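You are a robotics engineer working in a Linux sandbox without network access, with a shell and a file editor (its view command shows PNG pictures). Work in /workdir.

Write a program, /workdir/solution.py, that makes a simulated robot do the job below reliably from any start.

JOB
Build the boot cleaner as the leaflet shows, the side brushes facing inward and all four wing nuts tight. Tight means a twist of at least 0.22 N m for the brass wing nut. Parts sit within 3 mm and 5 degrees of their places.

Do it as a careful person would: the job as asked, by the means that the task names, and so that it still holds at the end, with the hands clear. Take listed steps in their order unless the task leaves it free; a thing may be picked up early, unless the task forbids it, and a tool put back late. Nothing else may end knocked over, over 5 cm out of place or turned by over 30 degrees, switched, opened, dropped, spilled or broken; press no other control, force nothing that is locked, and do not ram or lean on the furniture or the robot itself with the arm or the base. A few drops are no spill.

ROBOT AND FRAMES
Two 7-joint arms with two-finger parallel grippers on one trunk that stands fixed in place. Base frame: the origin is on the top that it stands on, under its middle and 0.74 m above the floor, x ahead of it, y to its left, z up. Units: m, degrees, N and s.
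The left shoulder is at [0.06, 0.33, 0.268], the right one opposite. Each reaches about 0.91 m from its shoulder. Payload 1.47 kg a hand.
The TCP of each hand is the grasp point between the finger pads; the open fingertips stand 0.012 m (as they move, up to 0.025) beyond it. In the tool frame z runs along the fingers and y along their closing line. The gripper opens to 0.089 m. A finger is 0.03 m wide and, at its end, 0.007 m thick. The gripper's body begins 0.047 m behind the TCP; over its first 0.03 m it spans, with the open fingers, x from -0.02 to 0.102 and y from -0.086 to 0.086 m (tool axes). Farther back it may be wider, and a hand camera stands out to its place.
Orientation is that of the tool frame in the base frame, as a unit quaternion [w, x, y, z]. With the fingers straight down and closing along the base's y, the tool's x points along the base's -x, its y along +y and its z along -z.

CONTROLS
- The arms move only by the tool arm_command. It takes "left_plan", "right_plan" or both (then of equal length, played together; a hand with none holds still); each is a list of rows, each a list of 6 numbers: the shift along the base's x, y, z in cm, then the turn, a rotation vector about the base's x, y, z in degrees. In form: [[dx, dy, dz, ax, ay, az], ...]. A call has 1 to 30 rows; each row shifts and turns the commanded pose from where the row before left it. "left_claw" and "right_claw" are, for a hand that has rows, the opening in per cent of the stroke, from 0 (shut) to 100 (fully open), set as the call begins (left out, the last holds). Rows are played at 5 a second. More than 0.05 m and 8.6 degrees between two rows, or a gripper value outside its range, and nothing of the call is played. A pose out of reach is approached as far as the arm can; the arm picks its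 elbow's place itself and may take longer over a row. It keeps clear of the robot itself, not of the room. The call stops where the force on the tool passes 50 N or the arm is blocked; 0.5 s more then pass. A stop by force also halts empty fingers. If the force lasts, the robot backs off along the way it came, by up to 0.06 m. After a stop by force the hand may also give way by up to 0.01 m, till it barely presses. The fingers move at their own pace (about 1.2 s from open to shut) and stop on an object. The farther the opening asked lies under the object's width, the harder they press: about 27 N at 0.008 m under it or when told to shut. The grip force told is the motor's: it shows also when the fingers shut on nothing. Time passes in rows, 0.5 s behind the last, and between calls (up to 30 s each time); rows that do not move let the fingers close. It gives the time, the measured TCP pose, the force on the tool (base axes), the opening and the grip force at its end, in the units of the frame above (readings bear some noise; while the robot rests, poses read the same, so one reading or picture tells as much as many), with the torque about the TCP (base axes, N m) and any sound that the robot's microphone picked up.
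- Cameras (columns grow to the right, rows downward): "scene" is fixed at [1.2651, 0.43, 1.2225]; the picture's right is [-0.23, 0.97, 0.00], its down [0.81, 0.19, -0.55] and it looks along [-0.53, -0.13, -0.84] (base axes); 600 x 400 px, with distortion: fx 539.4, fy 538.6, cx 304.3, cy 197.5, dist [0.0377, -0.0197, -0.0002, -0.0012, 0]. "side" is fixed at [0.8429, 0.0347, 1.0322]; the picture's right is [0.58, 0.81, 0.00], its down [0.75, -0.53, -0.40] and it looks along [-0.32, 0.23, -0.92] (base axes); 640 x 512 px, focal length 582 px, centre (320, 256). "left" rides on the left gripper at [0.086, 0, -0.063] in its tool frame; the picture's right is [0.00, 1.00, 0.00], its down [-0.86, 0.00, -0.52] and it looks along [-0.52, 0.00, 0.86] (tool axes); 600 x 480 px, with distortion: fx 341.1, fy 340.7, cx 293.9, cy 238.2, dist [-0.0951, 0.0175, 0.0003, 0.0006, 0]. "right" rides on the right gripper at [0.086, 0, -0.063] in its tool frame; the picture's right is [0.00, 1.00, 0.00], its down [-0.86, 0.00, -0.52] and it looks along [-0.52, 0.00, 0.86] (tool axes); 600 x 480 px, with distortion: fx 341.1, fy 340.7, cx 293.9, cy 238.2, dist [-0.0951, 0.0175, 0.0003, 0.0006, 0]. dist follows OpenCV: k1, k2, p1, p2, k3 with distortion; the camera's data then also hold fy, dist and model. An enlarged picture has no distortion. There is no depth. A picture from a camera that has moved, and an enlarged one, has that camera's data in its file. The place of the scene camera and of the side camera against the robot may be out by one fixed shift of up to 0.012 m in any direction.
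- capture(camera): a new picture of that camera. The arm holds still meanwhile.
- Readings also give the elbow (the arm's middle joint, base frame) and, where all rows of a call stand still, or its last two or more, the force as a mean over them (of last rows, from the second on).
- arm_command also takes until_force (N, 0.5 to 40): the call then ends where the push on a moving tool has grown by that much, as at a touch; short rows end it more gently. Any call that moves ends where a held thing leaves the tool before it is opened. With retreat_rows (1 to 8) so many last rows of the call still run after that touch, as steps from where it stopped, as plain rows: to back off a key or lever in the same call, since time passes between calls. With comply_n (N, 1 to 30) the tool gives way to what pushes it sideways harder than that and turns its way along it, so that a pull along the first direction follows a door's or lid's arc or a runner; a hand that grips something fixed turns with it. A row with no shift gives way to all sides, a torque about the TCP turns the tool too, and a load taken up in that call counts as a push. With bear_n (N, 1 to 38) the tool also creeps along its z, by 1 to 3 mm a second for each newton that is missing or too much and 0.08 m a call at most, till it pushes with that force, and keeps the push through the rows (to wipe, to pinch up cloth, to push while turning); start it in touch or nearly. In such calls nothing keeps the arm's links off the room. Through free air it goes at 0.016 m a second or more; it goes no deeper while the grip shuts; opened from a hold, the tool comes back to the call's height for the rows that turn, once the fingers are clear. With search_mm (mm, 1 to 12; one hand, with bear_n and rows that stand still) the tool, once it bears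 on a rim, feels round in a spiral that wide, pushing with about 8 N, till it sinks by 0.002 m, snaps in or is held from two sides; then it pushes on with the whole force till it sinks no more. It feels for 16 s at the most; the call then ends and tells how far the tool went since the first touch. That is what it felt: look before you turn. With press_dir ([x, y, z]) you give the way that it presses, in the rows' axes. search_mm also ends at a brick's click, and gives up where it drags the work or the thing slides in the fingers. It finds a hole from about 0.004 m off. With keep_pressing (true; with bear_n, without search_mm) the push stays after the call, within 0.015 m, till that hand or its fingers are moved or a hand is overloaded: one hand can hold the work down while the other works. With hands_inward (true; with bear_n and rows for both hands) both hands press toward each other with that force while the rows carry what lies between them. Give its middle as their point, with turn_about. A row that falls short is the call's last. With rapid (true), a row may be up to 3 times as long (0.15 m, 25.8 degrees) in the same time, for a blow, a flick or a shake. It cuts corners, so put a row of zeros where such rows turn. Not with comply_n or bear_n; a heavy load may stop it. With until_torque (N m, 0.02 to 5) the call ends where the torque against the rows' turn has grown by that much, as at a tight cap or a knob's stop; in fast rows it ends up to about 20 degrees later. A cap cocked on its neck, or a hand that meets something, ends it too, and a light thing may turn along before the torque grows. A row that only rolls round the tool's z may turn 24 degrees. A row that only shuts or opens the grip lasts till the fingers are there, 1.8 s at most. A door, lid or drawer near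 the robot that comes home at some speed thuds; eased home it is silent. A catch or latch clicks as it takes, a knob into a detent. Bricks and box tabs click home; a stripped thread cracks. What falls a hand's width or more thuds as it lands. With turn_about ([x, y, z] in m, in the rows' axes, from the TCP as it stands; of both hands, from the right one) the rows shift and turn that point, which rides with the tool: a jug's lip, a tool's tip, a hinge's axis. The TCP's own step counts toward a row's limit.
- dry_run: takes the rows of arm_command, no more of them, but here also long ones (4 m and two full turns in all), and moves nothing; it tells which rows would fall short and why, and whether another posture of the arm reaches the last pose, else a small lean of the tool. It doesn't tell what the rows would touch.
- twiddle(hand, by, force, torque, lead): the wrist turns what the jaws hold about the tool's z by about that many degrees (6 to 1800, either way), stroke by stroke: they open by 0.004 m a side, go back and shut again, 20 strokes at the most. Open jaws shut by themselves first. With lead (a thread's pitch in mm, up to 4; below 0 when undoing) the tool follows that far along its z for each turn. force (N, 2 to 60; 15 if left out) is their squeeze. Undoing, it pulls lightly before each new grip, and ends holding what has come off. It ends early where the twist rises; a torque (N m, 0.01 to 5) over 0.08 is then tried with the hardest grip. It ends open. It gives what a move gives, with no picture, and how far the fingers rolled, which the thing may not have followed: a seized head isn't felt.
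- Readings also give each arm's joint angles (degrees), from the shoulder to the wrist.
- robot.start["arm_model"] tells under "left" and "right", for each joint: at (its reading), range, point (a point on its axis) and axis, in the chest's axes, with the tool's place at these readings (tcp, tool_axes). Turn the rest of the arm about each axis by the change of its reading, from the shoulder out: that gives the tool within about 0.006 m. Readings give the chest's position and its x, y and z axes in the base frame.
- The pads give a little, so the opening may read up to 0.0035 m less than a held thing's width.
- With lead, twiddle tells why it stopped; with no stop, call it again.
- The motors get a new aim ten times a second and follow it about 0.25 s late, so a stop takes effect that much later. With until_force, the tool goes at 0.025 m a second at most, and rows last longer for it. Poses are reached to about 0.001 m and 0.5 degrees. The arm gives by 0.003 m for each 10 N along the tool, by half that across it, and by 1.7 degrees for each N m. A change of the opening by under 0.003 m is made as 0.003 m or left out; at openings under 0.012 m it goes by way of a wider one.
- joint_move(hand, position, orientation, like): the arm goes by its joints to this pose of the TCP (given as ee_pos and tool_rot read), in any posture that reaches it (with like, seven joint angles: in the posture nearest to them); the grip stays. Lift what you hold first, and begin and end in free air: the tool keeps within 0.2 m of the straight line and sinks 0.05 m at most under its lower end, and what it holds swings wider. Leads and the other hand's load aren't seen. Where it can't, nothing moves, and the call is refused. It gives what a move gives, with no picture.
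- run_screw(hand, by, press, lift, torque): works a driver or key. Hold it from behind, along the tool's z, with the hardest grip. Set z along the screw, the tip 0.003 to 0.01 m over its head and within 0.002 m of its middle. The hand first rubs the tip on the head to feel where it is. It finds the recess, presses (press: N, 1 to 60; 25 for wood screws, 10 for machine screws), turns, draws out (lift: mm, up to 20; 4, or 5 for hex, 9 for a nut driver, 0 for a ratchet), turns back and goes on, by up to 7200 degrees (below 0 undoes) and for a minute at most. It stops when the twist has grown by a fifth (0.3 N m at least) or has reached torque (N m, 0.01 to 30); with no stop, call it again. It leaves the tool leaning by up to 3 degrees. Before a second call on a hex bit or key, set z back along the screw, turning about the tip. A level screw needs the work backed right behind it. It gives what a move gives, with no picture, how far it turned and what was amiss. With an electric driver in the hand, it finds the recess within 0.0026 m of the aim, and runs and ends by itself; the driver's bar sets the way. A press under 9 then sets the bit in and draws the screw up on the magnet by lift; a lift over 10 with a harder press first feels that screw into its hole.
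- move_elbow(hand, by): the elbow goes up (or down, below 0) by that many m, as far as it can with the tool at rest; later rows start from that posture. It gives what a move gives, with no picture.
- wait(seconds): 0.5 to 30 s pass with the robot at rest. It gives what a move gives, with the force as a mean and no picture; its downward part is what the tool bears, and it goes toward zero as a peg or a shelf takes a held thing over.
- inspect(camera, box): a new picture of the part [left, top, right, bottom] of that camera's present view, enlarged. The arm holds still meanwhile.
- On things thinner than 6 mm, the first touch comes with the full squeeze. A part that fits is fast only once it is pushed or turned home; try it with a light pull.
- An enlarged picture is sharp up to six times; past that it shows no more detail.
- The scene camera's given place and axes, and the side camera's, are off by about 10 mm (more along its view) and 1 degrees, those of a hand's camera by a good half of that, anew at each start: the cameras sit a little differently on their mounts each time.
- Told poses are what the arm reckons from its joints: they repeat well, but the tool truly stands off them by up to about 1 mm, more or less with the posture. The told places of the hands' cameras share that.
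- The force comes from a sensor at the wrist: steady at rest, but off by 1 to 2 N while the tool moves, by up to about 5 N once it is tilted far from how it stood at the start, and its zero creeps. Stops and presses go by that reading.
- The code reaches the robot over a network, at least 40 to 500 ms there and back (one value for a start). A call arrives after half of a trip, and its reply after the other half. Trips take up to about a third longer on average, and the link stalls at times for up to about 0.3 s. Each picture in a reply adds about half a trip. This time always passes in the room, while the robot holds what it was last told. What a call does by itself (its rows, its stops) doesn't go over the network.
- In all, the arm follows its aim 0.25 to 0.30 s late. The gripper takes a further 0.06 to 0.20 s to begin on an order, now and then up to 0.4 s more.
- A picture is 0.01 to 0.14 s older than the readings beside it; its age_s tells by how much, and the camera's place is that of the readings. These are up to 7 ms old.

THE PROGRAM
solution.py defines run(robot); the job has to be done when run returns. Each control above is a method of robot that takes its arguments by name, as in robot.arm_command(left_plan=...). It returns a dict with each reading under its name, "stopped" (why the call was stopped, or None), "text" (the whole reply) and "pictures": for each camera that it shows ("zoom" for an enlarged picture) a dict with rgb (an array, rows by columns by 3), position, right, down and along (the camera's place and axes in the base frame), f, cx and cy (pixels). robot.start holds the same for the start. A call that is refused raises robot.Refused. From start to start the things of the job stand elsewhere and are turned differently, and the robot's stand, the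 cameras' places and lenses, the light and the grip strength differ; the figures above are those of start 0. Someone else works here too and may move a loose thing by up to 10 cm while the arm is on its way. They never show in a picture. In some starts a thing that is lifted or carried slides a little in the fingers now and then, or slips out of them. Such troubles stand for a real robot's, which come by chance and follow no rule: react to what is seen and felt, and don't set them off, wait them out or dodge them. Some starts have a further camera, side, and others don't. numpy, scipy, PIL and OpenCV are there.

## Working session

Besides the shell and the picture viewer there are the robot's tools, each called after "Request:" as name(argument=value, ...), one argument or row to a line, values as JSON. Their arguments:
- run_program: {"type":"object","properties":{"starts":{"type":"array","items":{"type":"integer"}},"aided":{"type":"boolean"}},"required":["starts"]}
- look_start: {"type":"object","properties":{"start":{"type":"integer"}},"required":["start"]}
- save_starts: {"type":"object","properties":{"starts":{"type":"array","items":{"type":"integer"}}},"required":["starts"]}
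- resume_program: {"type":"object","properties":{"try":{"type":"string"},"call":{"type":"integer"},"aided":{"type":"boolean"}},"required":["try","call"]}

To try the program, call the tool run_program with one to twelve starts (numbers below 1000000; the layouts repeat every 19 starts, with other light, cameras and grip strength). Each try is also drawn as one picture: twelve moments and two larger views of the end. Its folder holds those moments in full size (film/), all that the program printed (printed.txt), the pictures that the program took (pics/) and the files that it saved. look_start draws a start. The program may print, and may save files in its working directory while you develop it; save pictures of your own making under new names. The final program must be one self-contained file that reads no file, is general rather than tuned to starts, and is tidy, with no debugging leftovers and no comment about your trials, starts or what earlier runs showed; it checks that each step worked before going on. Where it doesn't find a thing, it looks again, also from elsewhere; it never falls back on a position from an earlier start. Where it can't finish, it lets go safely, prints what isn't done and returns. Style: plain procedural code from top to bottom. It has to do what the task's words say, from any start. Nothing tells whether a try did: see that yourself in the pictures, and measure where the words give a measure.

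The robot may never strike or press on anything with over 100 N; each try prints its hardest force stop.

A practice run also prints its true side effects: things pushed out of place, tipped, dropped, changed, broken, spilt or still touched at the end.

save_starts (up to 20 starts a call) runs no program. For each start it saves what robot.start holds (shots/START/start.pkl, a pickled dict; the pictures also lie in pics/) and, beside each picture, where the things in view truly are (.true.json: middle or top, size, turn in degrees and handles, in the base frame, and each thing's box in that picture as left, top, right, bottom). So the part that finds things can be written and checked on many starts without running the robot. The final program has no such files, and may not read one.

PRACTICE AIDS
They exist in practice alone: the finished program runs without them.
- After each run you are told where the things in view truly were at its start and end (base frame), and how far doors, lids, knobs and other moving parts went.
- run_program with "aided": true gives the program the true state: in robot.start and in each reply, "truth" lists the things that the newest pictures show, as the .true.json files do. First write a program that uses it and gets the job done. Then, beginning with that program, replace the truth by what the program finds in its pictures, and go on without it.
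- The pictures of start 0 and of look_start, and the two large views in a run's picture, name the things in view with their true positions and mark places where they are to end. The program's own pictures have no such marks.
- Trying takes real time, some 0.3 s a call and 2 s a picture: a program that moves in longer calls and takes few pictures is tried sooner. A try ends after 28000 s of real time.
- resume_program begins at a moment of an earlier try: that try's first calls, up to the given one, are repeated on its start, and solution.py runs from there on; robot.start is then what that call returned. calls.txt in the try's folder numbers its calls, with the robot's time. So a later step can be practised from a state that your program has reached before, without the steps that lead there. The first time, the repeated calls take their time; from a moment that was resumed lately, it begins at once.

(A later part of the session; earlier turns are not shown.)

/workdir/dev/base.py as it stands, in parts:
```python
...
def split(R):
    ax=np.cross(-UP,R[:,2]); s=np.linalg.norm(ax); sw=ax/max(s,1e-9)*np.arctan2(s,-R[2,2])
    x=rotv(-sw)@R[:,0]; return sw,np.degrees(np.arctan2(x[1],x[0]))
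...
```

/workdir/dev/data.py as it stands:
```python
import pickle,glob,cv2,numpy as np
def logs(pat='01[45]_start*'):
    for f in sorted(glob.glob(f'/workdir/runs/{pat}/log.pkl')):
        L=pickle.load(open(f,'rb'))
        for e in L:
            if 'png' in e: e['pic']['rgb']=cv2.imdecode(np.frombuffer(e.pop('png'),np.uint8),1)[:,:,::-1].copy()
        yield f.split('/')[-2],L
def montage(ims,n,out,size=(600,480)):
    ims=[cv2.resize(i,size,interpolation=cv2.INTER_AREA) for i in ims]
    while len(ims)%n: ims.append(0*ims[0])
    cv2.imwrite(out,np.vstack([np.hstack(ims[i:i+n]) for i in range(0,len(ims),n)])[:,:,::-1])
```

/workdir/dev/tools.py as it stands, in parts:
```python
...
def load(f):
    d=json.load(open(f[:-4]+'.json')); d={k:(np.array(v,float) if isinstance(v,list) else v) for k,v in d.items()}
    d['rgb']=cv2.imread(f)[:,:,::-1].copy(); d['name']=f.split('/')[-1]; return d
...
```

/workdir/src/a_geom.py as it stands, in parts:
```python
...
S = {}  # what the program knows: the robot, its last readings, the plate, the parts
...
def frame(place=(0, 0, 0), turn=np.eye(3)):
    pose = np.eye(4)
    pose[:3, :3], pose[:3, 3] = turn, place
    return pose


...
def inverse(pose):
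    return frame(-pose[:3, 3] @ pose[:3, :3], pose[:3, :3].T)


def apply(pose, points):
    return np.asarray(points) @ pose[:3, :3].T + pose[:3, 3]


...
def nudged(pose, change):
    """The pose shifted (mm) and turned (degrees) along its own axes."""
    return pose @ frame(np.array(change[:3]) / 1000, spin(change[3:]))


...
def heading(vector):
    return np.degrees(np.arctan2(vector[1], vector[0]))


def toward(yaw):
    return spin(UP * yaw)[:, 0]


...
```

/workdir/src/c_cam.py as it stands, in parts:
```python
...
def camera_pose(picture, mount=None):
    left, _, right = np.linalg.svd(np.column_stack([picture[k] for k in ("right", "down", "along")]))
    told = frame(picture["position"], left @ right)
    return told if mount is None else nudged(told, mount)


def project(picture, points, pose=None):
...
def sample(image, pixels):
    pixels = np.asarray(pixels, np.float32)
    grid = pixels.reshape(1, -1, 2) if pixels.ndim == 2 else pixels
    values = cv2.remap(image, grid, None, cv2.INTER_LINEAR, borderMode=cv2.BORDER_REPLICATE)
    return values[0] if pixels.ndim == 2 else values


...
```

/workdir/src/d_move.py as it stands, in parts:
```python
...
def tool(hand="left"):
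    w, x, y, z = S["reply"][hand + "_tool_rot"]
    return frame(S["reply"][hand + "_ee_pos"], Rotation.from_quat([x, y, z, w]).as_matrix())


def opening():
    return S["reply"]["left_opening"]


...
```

View /workdir/tmp/a.png

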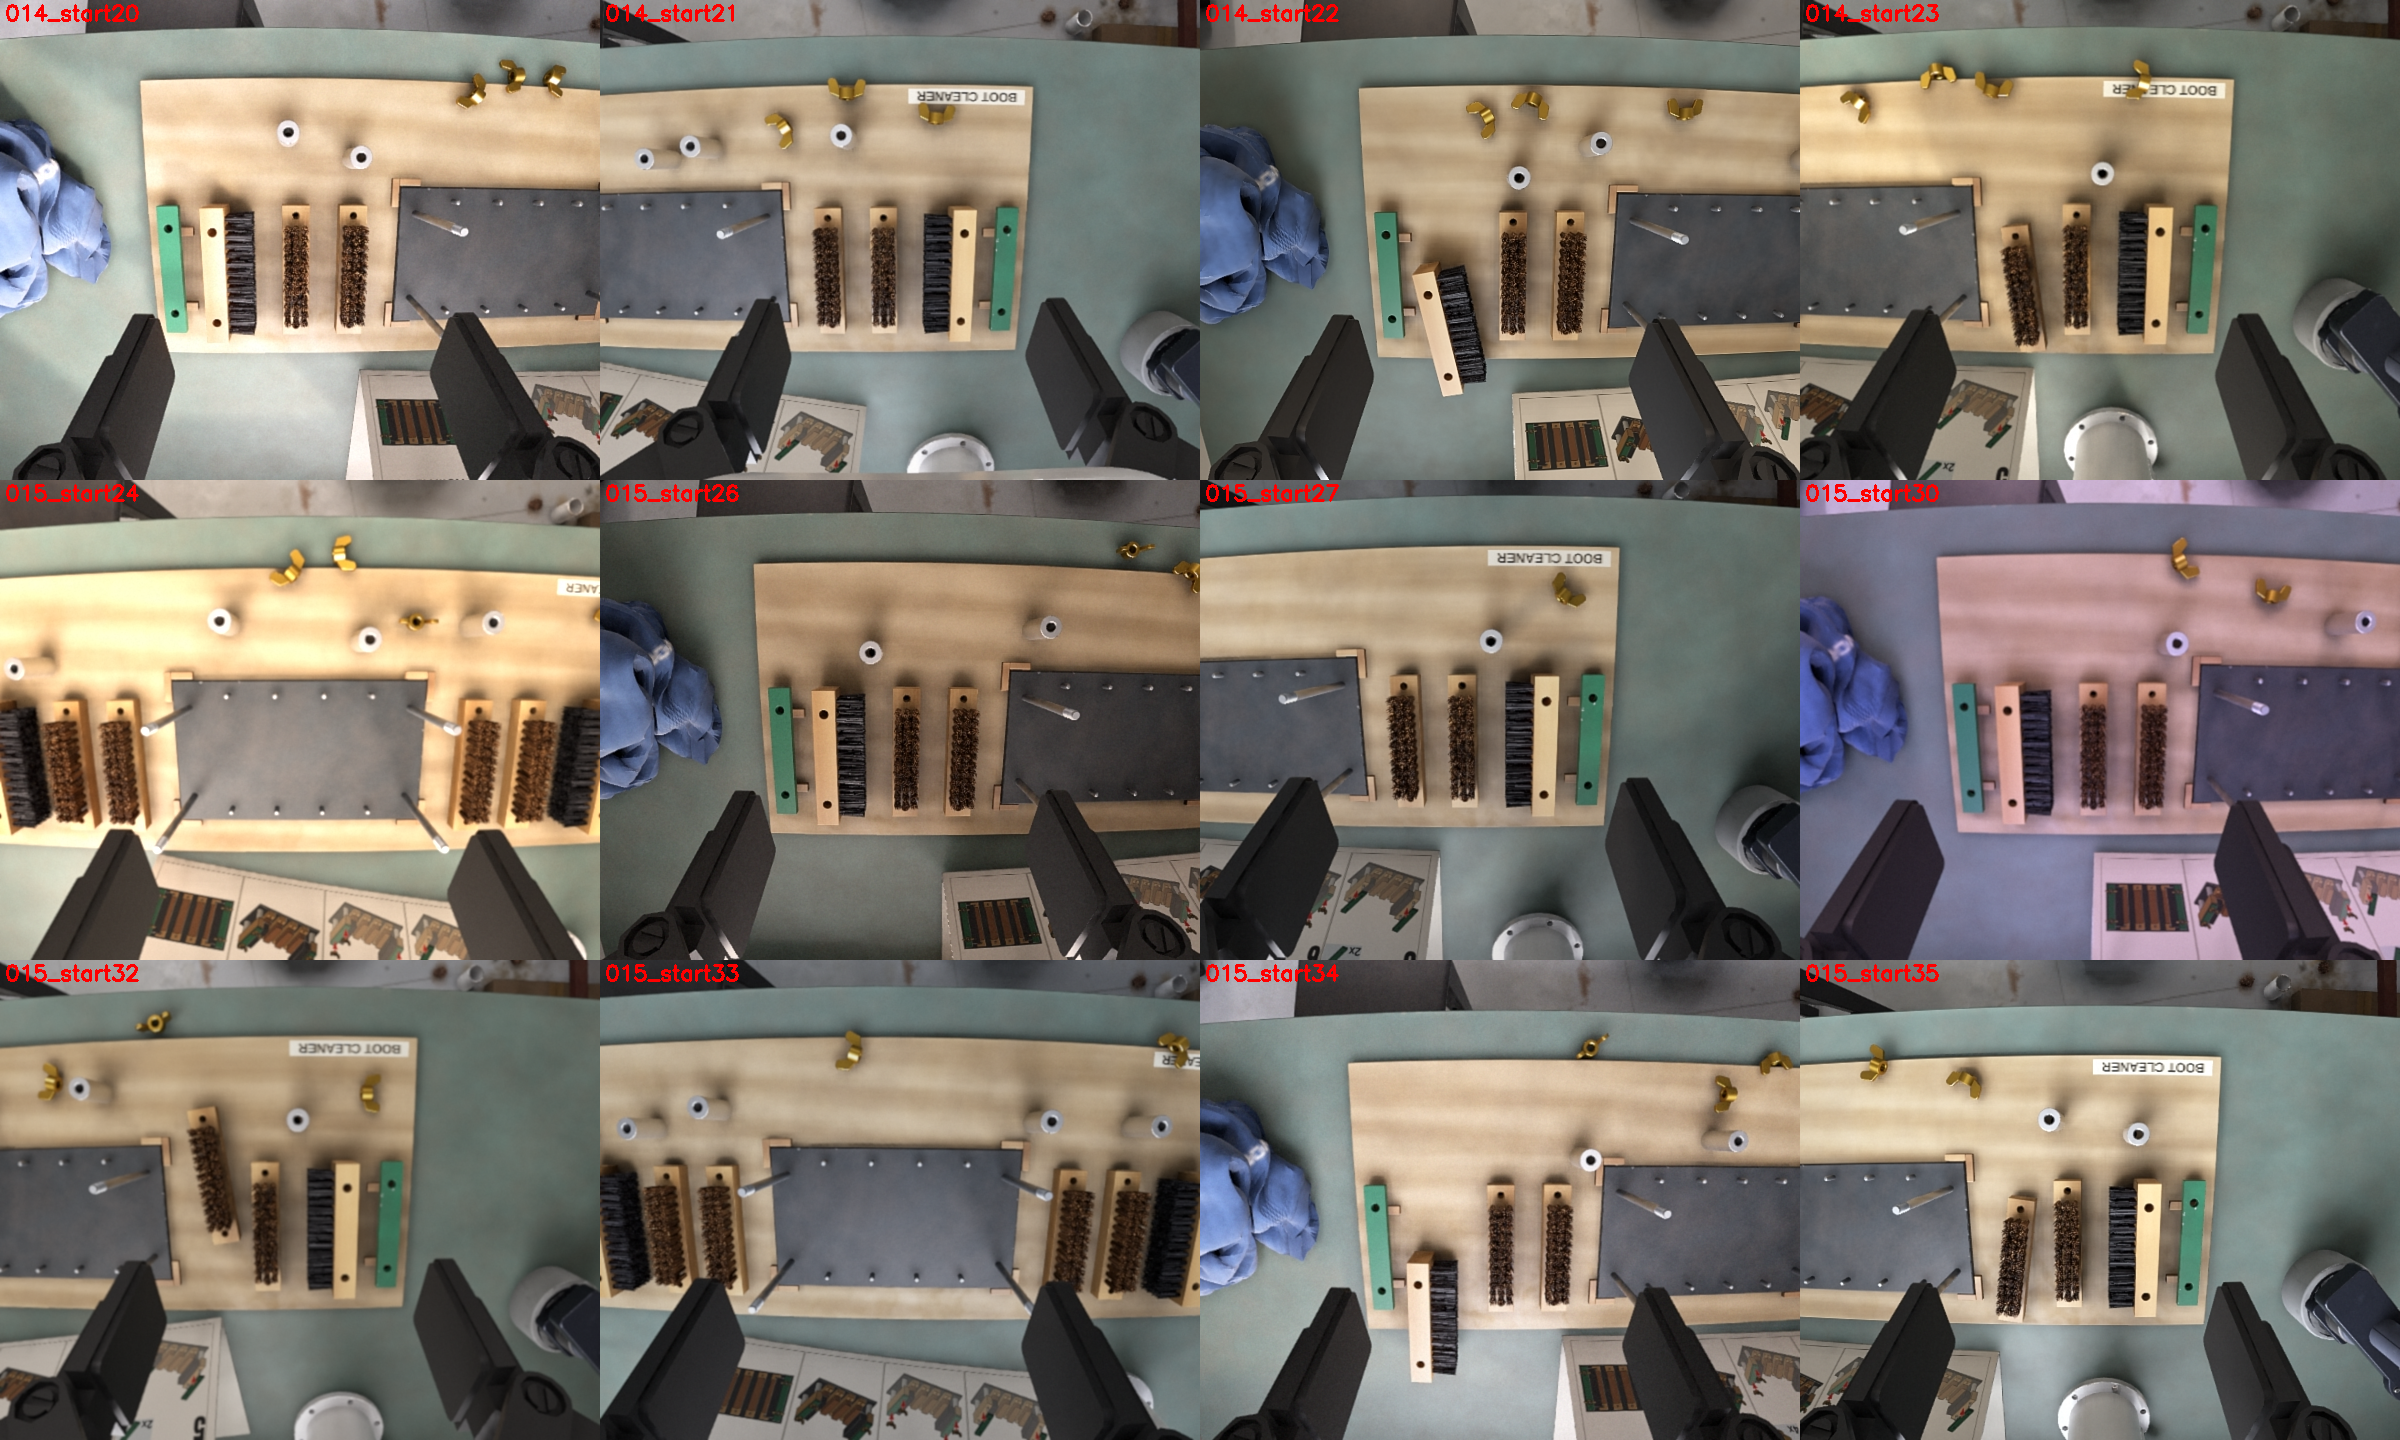

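```bash
cd /workdir/src; python3 -c "
import pickle;x=pickle.load(open('/workdir/tmp/x1.pkl','rb'));print(dict(zip('tx ty tz wx wy wz X Y Z yaw L W su sv sh sr tr pu1 pu2 pv ph pr ptr'.split(),x.round(4).tolist())))"
cat > b_model.py <<'E'


# ---------------------------------------------------------------- shapes (mm in, m out)

def solid(corners, colour):
    """A convex piece with points along its edges: place, direction, two face normals, crease."""
    corners = np.array(corners, float) / 1000
    hull, edges = ConvexHull(corners), []
    for i, k in itertools.product(range(len(hull.simplices)), range(3)):
        j = hull.neighbors[i, k]
        one, other = hull.equations[[i, j], :3]
        if j > i and one @ other < 0.9999:
            a, b = corners[np.delete(hull.simplices[i], k)]
            length = np.linalg.norm(b - a)
            count = int(length / 0.003) + 1
            edges += [[*(a + (b - a) * (n + 0.5) / count), *((b - a) / length), *one, *other, one @ other < 0.7]
                      for n in range(count)]
    low, high = corners.min(0), corners.max(0)
    return {"corners": corners, "colour": colour, "edges": np.array(edges),
            "planes": np.unique(hull.equations.round(6), axis=0), "box": np.r_[high + low, high - low] / 2}


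def block(xs, ys, zs, colour=None):
    return solid(list(itertools.product(xs, ys, zs)), colour)


def peg(x, y, profile, colour):
    angles = np.radians(np.arange(0, 360, 15))
    return solid([[x + r * np.cos(a), y + r * np.sin(a), z] for r, z in profile for a in angles], colour)


def holes(xs, radius, height):
    """Rims of holes through a part, as edge points."""
    return np.array([[(x + radius * np.cos(a)) / 1000, radius * np.sin(a) / 1000, z / 1000,
                      -np.sin(a), np.cos(a), 0, 0, 0, side, 0, 0, side, 1]
                     for x in xs for z, side in ((0, -1), (height, 1)) for a in np.radians(np.arange(0, 360, 15))])


STROKE = 0.0888
BOARD_Z, PLATE_Z, STUD_Z = 0.009, 0.017, 0.127
PLATE_HALF = np.array([0.135, 0.0785, 0.004])
STUDS = [(u, v) for u in (-118, 118) for v in (-50, 50)]
PIN_ROWS = (-25, 25, -75, 75)
WING = [(8, 2.7), (17.8, 6.4), (20.2, 18), (19.4, 20.4), (16, 21.3), (13, 21), (8, 11.2)]

# Each part's frame lies at the middle of its underside, z up; its usual grip closes along y.
KINDS = {
    "sole brush": {"solids": [block((-75, 75), (-15, 15), (0, 18), "wood"),
                              block((-55, 55), (-13, 13), (18, 42), "brown")],
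                   "holes": holes((-64, 64), 4, 18), "mark": "brown"},
    "sleeve": {"solids": [peg(0, 0, [(11, 0), (11, 50)], "steel")],
               "holes": holes((0,), 5, 50), "mark": "steel"},
    "side brush": {"solids": [block((-75, 75), (-12, 12), (0, 40), "wood"),
                              block((-68, 68), (12, 40), (5, 35), "black")],
                   "holes": holes((-50, 50), 5, 40), "mark": "black"},
    "top rail": {"solids": [block((-75, 75), (-12, 12), (0, 9), "green")],
                 "holes": holes((-50, 50), 5, 9), "mark": "green"},
    "wing nut": {"solids": [peg(0, 0, [(8.3, 0), (8.3, 11.2)], "brass")]
                 + [solid([[x, side * y, z] for x in (-2, 2) for y, z in WING], "brass") for side in (-1, 1)],
                 "holes": holes((0,), 4.5, 11.2), "mark": "brass"},
    "plate": {"solids": [block((-135, 135), (-78.5, 78.5), (-8, 0), "plate")]
              + [peg(u, v, [(4, 0), (4, 109), (3, 110)], "steel") for u, v in STUDS]
              + [peg(u, v, [(3, 0), (3, 9.5), (1.6, 12)], "steel") for u in PIN_ROWS for v in (-64, 64)],
              "holes": np.zeros((0, 13))},
}


def tip_length(width):
    """How far the fingertips stand beyond the TCP at an opening."""
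    return np.sqrt(0.055 ** 2 - (0.035465 - (STROKE - width) / 2) ** 2) - 0.030039


def hand_boxes(width):
    """Boxes (middle, half size) round the fingers, the gripper's body and its camera."""
    y, tip = 500 * width, 1000 * tip_length(width)
    spans = [((-15, 15), sorted((side * y, side * (y + thick))), (tip - back, tip - front))
             for side in (-1, 1) for thick, back, front in ((7, 16, 0), (13, 37, 16), (26, 52, 37), (42, 100, 52))]
    spans += [((-22, 22), (-50, 50), (-90, -58)), ((-40, 40), (-52, 52), (-200, -85)),
              ((-55, -20), (-22, 22), (-135, -82)), ((30, 95), (-12, 12), (-130, -75)),
              ((62, 110), (-24, 24), (-88, -40))]
    spans = np.array(spans) / 1000
    return np.c_[spans.mean(2), np.diff(spans)[..., 0] / 2]
E
cat > e_see.py <<'E'


# ---------------------------------------------------------------- fitting shapes to edges in pictures

def unhidden(points, eye, blockers):
    """Which points the eye sees past convex blockers, each given as (pose, planes)."""
    seen = np.ones(len(points), bool)
    for pose, planes in blockers:
        back = inverse(pose)
        at_eye = planes[:, :3] @ apply(back, eye) + planes[:, 3] + 0.0003
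        at_point = apply(back, points) @ planes[:, :3].T + planes[:, 3] + 0.0003
        crossing = at_eye / np.where(at_eye == at_point, 1e-12, at_eye - at_point)
        enters = np.where(at_point < at_eye, crossing, 0).max(1)
        leaves = np.where(at_point >= at_eye, crossing, 1).min(1)
        seen &= np.maximum(enters, 0) >= np.minimum(leaves, 1)
    return seen


def box_planes(box):
    return np.c_[np.vstack([np.eye(3), -np.eye(3)]), np.r_[-box[:3] - box[3:], box[:3] - box[3:]]]


def in_view(picture, pixels, margin=4):
    rows, columns = picture["rgb"].shape[:2]
    return np.all((pixels > margin) & (pixels < [columns - margin, rows - margin]), axis=-1)


def visible_edges(picture, kind, pose, others=()):
    """The hard edges of a part that the picture shows, in the part's frame."""
    solids = KINDS[kind]["solids"]
    edges = np.vstack([s["edges"] for s in solids if s["colour"] not in ("brown", "black")] + [KINDS[kind]["holes"]])
    eye = picture["pose"][:3, 3]
    sight = apply(inverse(pose), eye) - edges[:, :3]
    one, other = (sight * edges[:, 6:9]).sum(1) > 0, (sight * edges[:, 9:12]).sum(1) > 0
    edges = edges[np.where(edges[:, 12] > 0, one | other, one ^ other)]
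    edges = edges[in_view(picture, project(picture, apply(pose, edges[:, :3])))]
    blockers = [(p, s["planes"]) for k, p in [(kind, pose), *others] for s in KINDS[k]["solids"]]
    blockers += [(picture["tool"], box_planes(box)) for box in hand_boxes(picture["opening"])[:8]]
    return edges[unhidden(apply(pose, edges[:, :3]), eye, blockers)]


def edge_pixels(picture, edges, pose):
    """Pixels of edge points, their normals in the picture, and the pixels per mm there."""
    points = apply(pose, edges[:, :3])
    pixels = project(picture, points)
    along = project(picture, apply(pose, edges[:, :3] + 1e-4 * edges[:, 3:6])) - pixels
    normals = along[:, ::-1] * [1, -1] / (np.linalg.norm(along, axis=1)[:, None] + 1e-9)
    return pixels, normals, picture["f"] / 1000 / np.linalg.norm(points - picture["pose"][:3, 3], axis=1)


def strongest_steps(image, pixels, normals, reach, rising=False):
    """Along each normal, the offset of the strongest step in the image, and its strength."""
    offsets = np.arange(-reach - 1.5, reach + 1.6, 0.5)
    line = pixels[:, None] + normals[:, None] * offsets[:, None]
    across = (normals[:, ::-1] * [1, -1])[:, None]
    profile = sum(sample(image, line + k * across) for k in (-1.5, 0, 1.5)) / 3
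    steps = profile[:, 4:] - profile[:, :-4]
    steps = steps if rising else np.linalg.norm(steps, axis=2)
    offsets = offsets[2:-2]
    peak = (steps * np.exp(-0.5 * (offsets / reach) ** 2))[:, 1:-1].argmax(1) + 1
    before, top, after = (steps[np.arange(len(pixels)), peak + k] for k in (-1, 0, 1))
    shift = 0.25 * (before - after) / np.minimum(before - 2 * top + after, -1e-6)
    return offsets[peak] + np.clip(shift, -0.5, 0.5), top * (top >= np.maximum(before, after))


def fit_edges(pictures, kind, pose, axes, give, reaches, others=(), mount_give=np.zeros(6)):
    """Moves a part till its edges lie on those in the pictures.

    give tells how freely it may shift (mm) and turn (degrees) along the given axes, mount_give how
    freely the camera's mount may. Returns the pose and the share of its edges that were found.
    """
    pivot = frame(apply(pose, KINDS[kind]["solids"][0]["box"][:3]), axes[:3, :3])
    give, first_mount = np.r_[give, mount_give], S["mount"]
    free, change, share = np.flatnonzero(give), np.zeros(12), 0.0

    def placed(values):
        return nudged(pivot, values[:6]) @ inverse(pivot) @ pose

    def misfit(values):
        return np.concatenate([
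            ((project(p, apply(placed(values), points), nudged(p["told"], first_mount + values[6:])) - found)
             * normals).sum(1) / scale for p, points, found, normals, scale, _ in matches])

    for reach in reaches:
        matches, now = [], placed(change)
        for picture in pictures:
            picture["pose"] = nudged(picture["told"], first_mount + change[6:])
            edges = visible_edges(picture, kind, now, others)
            outline = kind == "plate" and reach > 3
            if outline:
                edges = edges[(np.abs(edges[:, 2]) < 1e-5) & (np.abs(edges[:, :2]) > PLATE_HALF[:2] - 1e-5).any(1)]
            if len(edges) < 8:
                continue
            pixels, normals, scale = edge_pixels(picture, edges, now)
            normals *= np.sign(((pixels - project(picture, now[:3, 3])) * normals).sum(1) + 1e-9)[:, None]
            offsets, strength = strongest_steps(picture["warmth" if outline else "tones"], pixels, normals,
                                                max(1.5, reach * np.median(scale)), outline)
            matches.append((picture, edges[:, :3], pixels + normals * offsets[:, None], normals, scale, strength))
        if not matches:
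            return pose, 0.0
        clear = np.clip(np.concatenate([match[5] for match in matches]) / 0.08 - 0.3, 0, 1)
        for _ in range(3):
            errors = misfit(change)
            slopes = np.column_stack([(misfit(change + 0.02 * np.eye(12)[k]) - errors) / 0.02 for k in free])
            weights = clear / (1 + (errors / max(0.2, reach / 3)) ** 2) * 150 * len(matches) / len(errors)
            change[free] -= np.linalg.solve(slopes.T * weights @ slopes + np.diag(give[free] ** -2.0),
                                            slopes.T * weights @ errors + change[free] / give[free] ** 2)
        share = np.mean(clear * (np.abs(misfit(change)) < np.maximum(0.5, 0.7 / np.concatenate([m[4] for m in matches]))))
    S["mount"] = first_mount + change[6:]
    for picture in pictures:
        picture["pose"] = nudged(picture["told"], S["mount"])
    return placed(change), share


def prepared(picture):
    """Adds the camera's pose, the hand's state and smoothed logarithmic tones to a picture."""
    tones = np.log(cv2.GaussianBlur(picture["rgb"].astype(np.float32), (0, 0), 0.8) + 20)
    told = camera_pose(picture)
    return dict(picture, told=told, pose=nudged(told, S["mount"]), tool=tool(), opening=opening(), tones=tones,
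                warmth=2 * (tones[..., 0] - tones[..., 2]) + tones[..., 1])
E
cat >> ../dev/data.py <<'E'
def source(parts='abcde'):
    import glob
    return ''.join(open(f).read() for f in sorted(glob.glob('/workdir/src/*.py')) if f.split('/')[-1][0] in parts)
def mkpic(g,e):
    R=g['Rotation'].from_matrix(e['tool'][:3,:3]).as_quat()
    g['S']['reply']={'left_ee_pos':e['tool'][:3,3],'left_tool_rot':[R[3],*R[:3]],'left_opening':e['opening']}
    p=g['prepared'](e['pic']); p['tag']=e['tag']; p['truth']=e.get('truth'); return p
def overlay(g,p,items,im=None,col=(255,0,0),others=()):
    im=p['rgb'].copy() if im is None else im
    for kind,pose in items:
        E=g['visible_edges'](p,kind,pose,others)
        for q in g['project'](p,g['apply'](pose,E[:,:3])): cv2.circle(im,(int(q[0]*16),int(q[1]*16)),8,col,-1,cv2.LINE_AA,4)
    return im
E
cat > ../tmp/t_cal.py <<'E'
import sys,time; sys.path.insert(0,'/workdir/dev')
from data import *
exec(source()); g=globals(); np.set_printoptions(precision=2,suppress=True,linewidth=200)
out={}; ims=[]
for n,L in logs():
    S['mount']=np.zeros(6); P=[e for e in L if e['tag']=='plate'][0]['P']
    pics=[mkpic(g,e) for e in L if e['tag'] in('first','cal','survey')]; t=time.time()
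    Q,sh=fit_edges(pics,'plate',P,P,[30,30,1,0,0,3],[25,14,8,4,2,1.5,1,0.7],mount_give=[10,10,10,1.5,1.5,1.5])
    T={(t['name'],tuple(t['centre'])):t for e in L if e.get('truth') for t in e['truth']}
    c=np.mean([k[1] for k in T if k[0]=='top rail'],0)-0.0145*toward(135)
    per=[]
    for p in pics:
        q,s=fit_edges([p],'plate',Q,Q,[5,5,0,0,0,1],[1.5,1,.7]); per.append(np.linalg.norm(q[:2,3]-Q[:2,3])*1e3)
    print(n,S['mount'],((Q[:3,3]-[*c[:2],0.017])*1e3),round(heading(Q[:,0]),2),round(sh,2),np.array(per).round(1),round(time.time()-t,1))
    out[n]=(S['mount'],Q); ims.append(overlay(g,pics[1+len(ims)%3],[('plate',Q)]))
pickle.dump(out,open('/workdir/tmp/cal.pkl','wb')); montage([ims[i] for i in(0,4,5,7)],2,'/workdir/tmp/a.png',(900,720))
E
cd ..; OMP_NUM_THREADS=1 python3 tmp/t_cal.py
```

```text
{'tx': -0.0003, 'ty': -0.0048, 'tz': -0.0085, 'wx': 0.0049, 'wy': 0.0029, 'wz': -0.0028, 'X': 0.5313, 'Y': 0.3472, 'Z': 0.0184, 'yaw': 0.7879, 'L': 0.1354, 'W': 0.0788, 'su': 0.1186, 'sv': 0.0503, 'sh': 0.1102, 'sr': 0.004, 'tr': 0.003, 'pu1': 0.0251, 'pu2': 0.0753, 'pv': 0.0643, 'ph': 0.0115, 'pr': 0.003, 'ptr': 0.0019}
014_start20 [-3.47  0.05  1.03 -0.33  0.67  0.12] [ 0.76 -1.73  0.3 ] 44.76 0.31 [0.2 0.5 0.4 0.4 0.5 0.2 0.6] 2.4
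014_start21 [-7.    3.84 -9.99  0.12  0.53  0.2 ] [ 0.65 -0.24  0.04] 45.03 0.28 [0.5 0.2 0.1 0.2 0.7 0.1 0.7] 3.2
014_start22 [-3.11 -0.43  0.62 -0.06  0.12 -0.83] [-0.26 -0.95  0.18] 45.1 0.34 [0.3 0.2 0.2 0.1 0.9 0.4 0.6] 2.8
014_start23 [ 4.2   3.13  2.81  0.23 -0.37 -0.65] [ 0.69 -0.63  0.27] 44.94 0.27 [0.1 0.1 0.4 0.3 0.5 0.5 1. ] 2.9
015_start24 [-2.64 -3.97 14.56  0.65  0.04 -0.29] [-0.23  0.62  0.25] 45.22 0.28 [0.3 0.2 0.2 0.1 0.3 0.2 0.8] 2.7
015_start26 [-2.75  0.08 -2.37 -0.26  0.34 -0.03] [ 1.1  -0.53  0.46] 45.24 0.33 [0.  0.4 0.1 0.6 0.3 0.8 1. ] 1.6
015_start27 [7.52 6.9  5.59 0.15 0.11 0.11] [0.7  0.66 0.1 ] 45.0 0.28 [0.5 0.2 0.3 0.2 0.9 0.6 0.5] 1.0
015_start30 [ 6.63 -0.22  7.59 -0.1  -0.35  0.07] [ 0.07 -0.07  0.2 ] 45.03 0.3 [0.3 0.5 0.2 0.  0.6 0.1 0.6] 1.1
015_start32 [-0.37  3.63 -3.38 -0.12  1.02  0.15] [ 1.15 -1.76  0.46] 45.18 0.26 [0.2 0.5 0.3 0.4 0.4 0.2 0.8] 2.1
015_start33 [ 4.28  1.84 10.04  0.3  -0.46 -0.3 ] [ 1.86 -0.37  0.18] 45.15 0.27 [0.2 0.1 0.2 0.2 0.3 0.6 0.8] 1.8
015_start34 [-0.83 -2.7  -1.35  0.67  0.18 -0.22] [-0.3  -0.18 -0.12] 45.09 0.31 [0.3 0.2 0.3 0.3 0.3 0.5 0.8] 1.8
015_start35 [ 6.4  -1.34 -2.72  0.46 -0.09  0.41] [-0.38 -1.59  0.36] 45.02 0.31 [0.3 0.3 0.3 0.2 0.7 0.7 0.7] 1.1
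015_start36 [-3.98  5.36  2.61  0.53  0.21 -0.63] [-0.38 -0.55  0.53] 44.95 0.31 [0.5 0.2 0.4 0.2 1.  0.3 0.8] 1.3
015_start37 [ 5.28  3.98  8.78  0.3  -0.65 -0.01] [1.21 0.08 0.25] 44.77 0.33 [0.2 0.5 0.2 0.1 1.  0.2 0.3] 1.2
```

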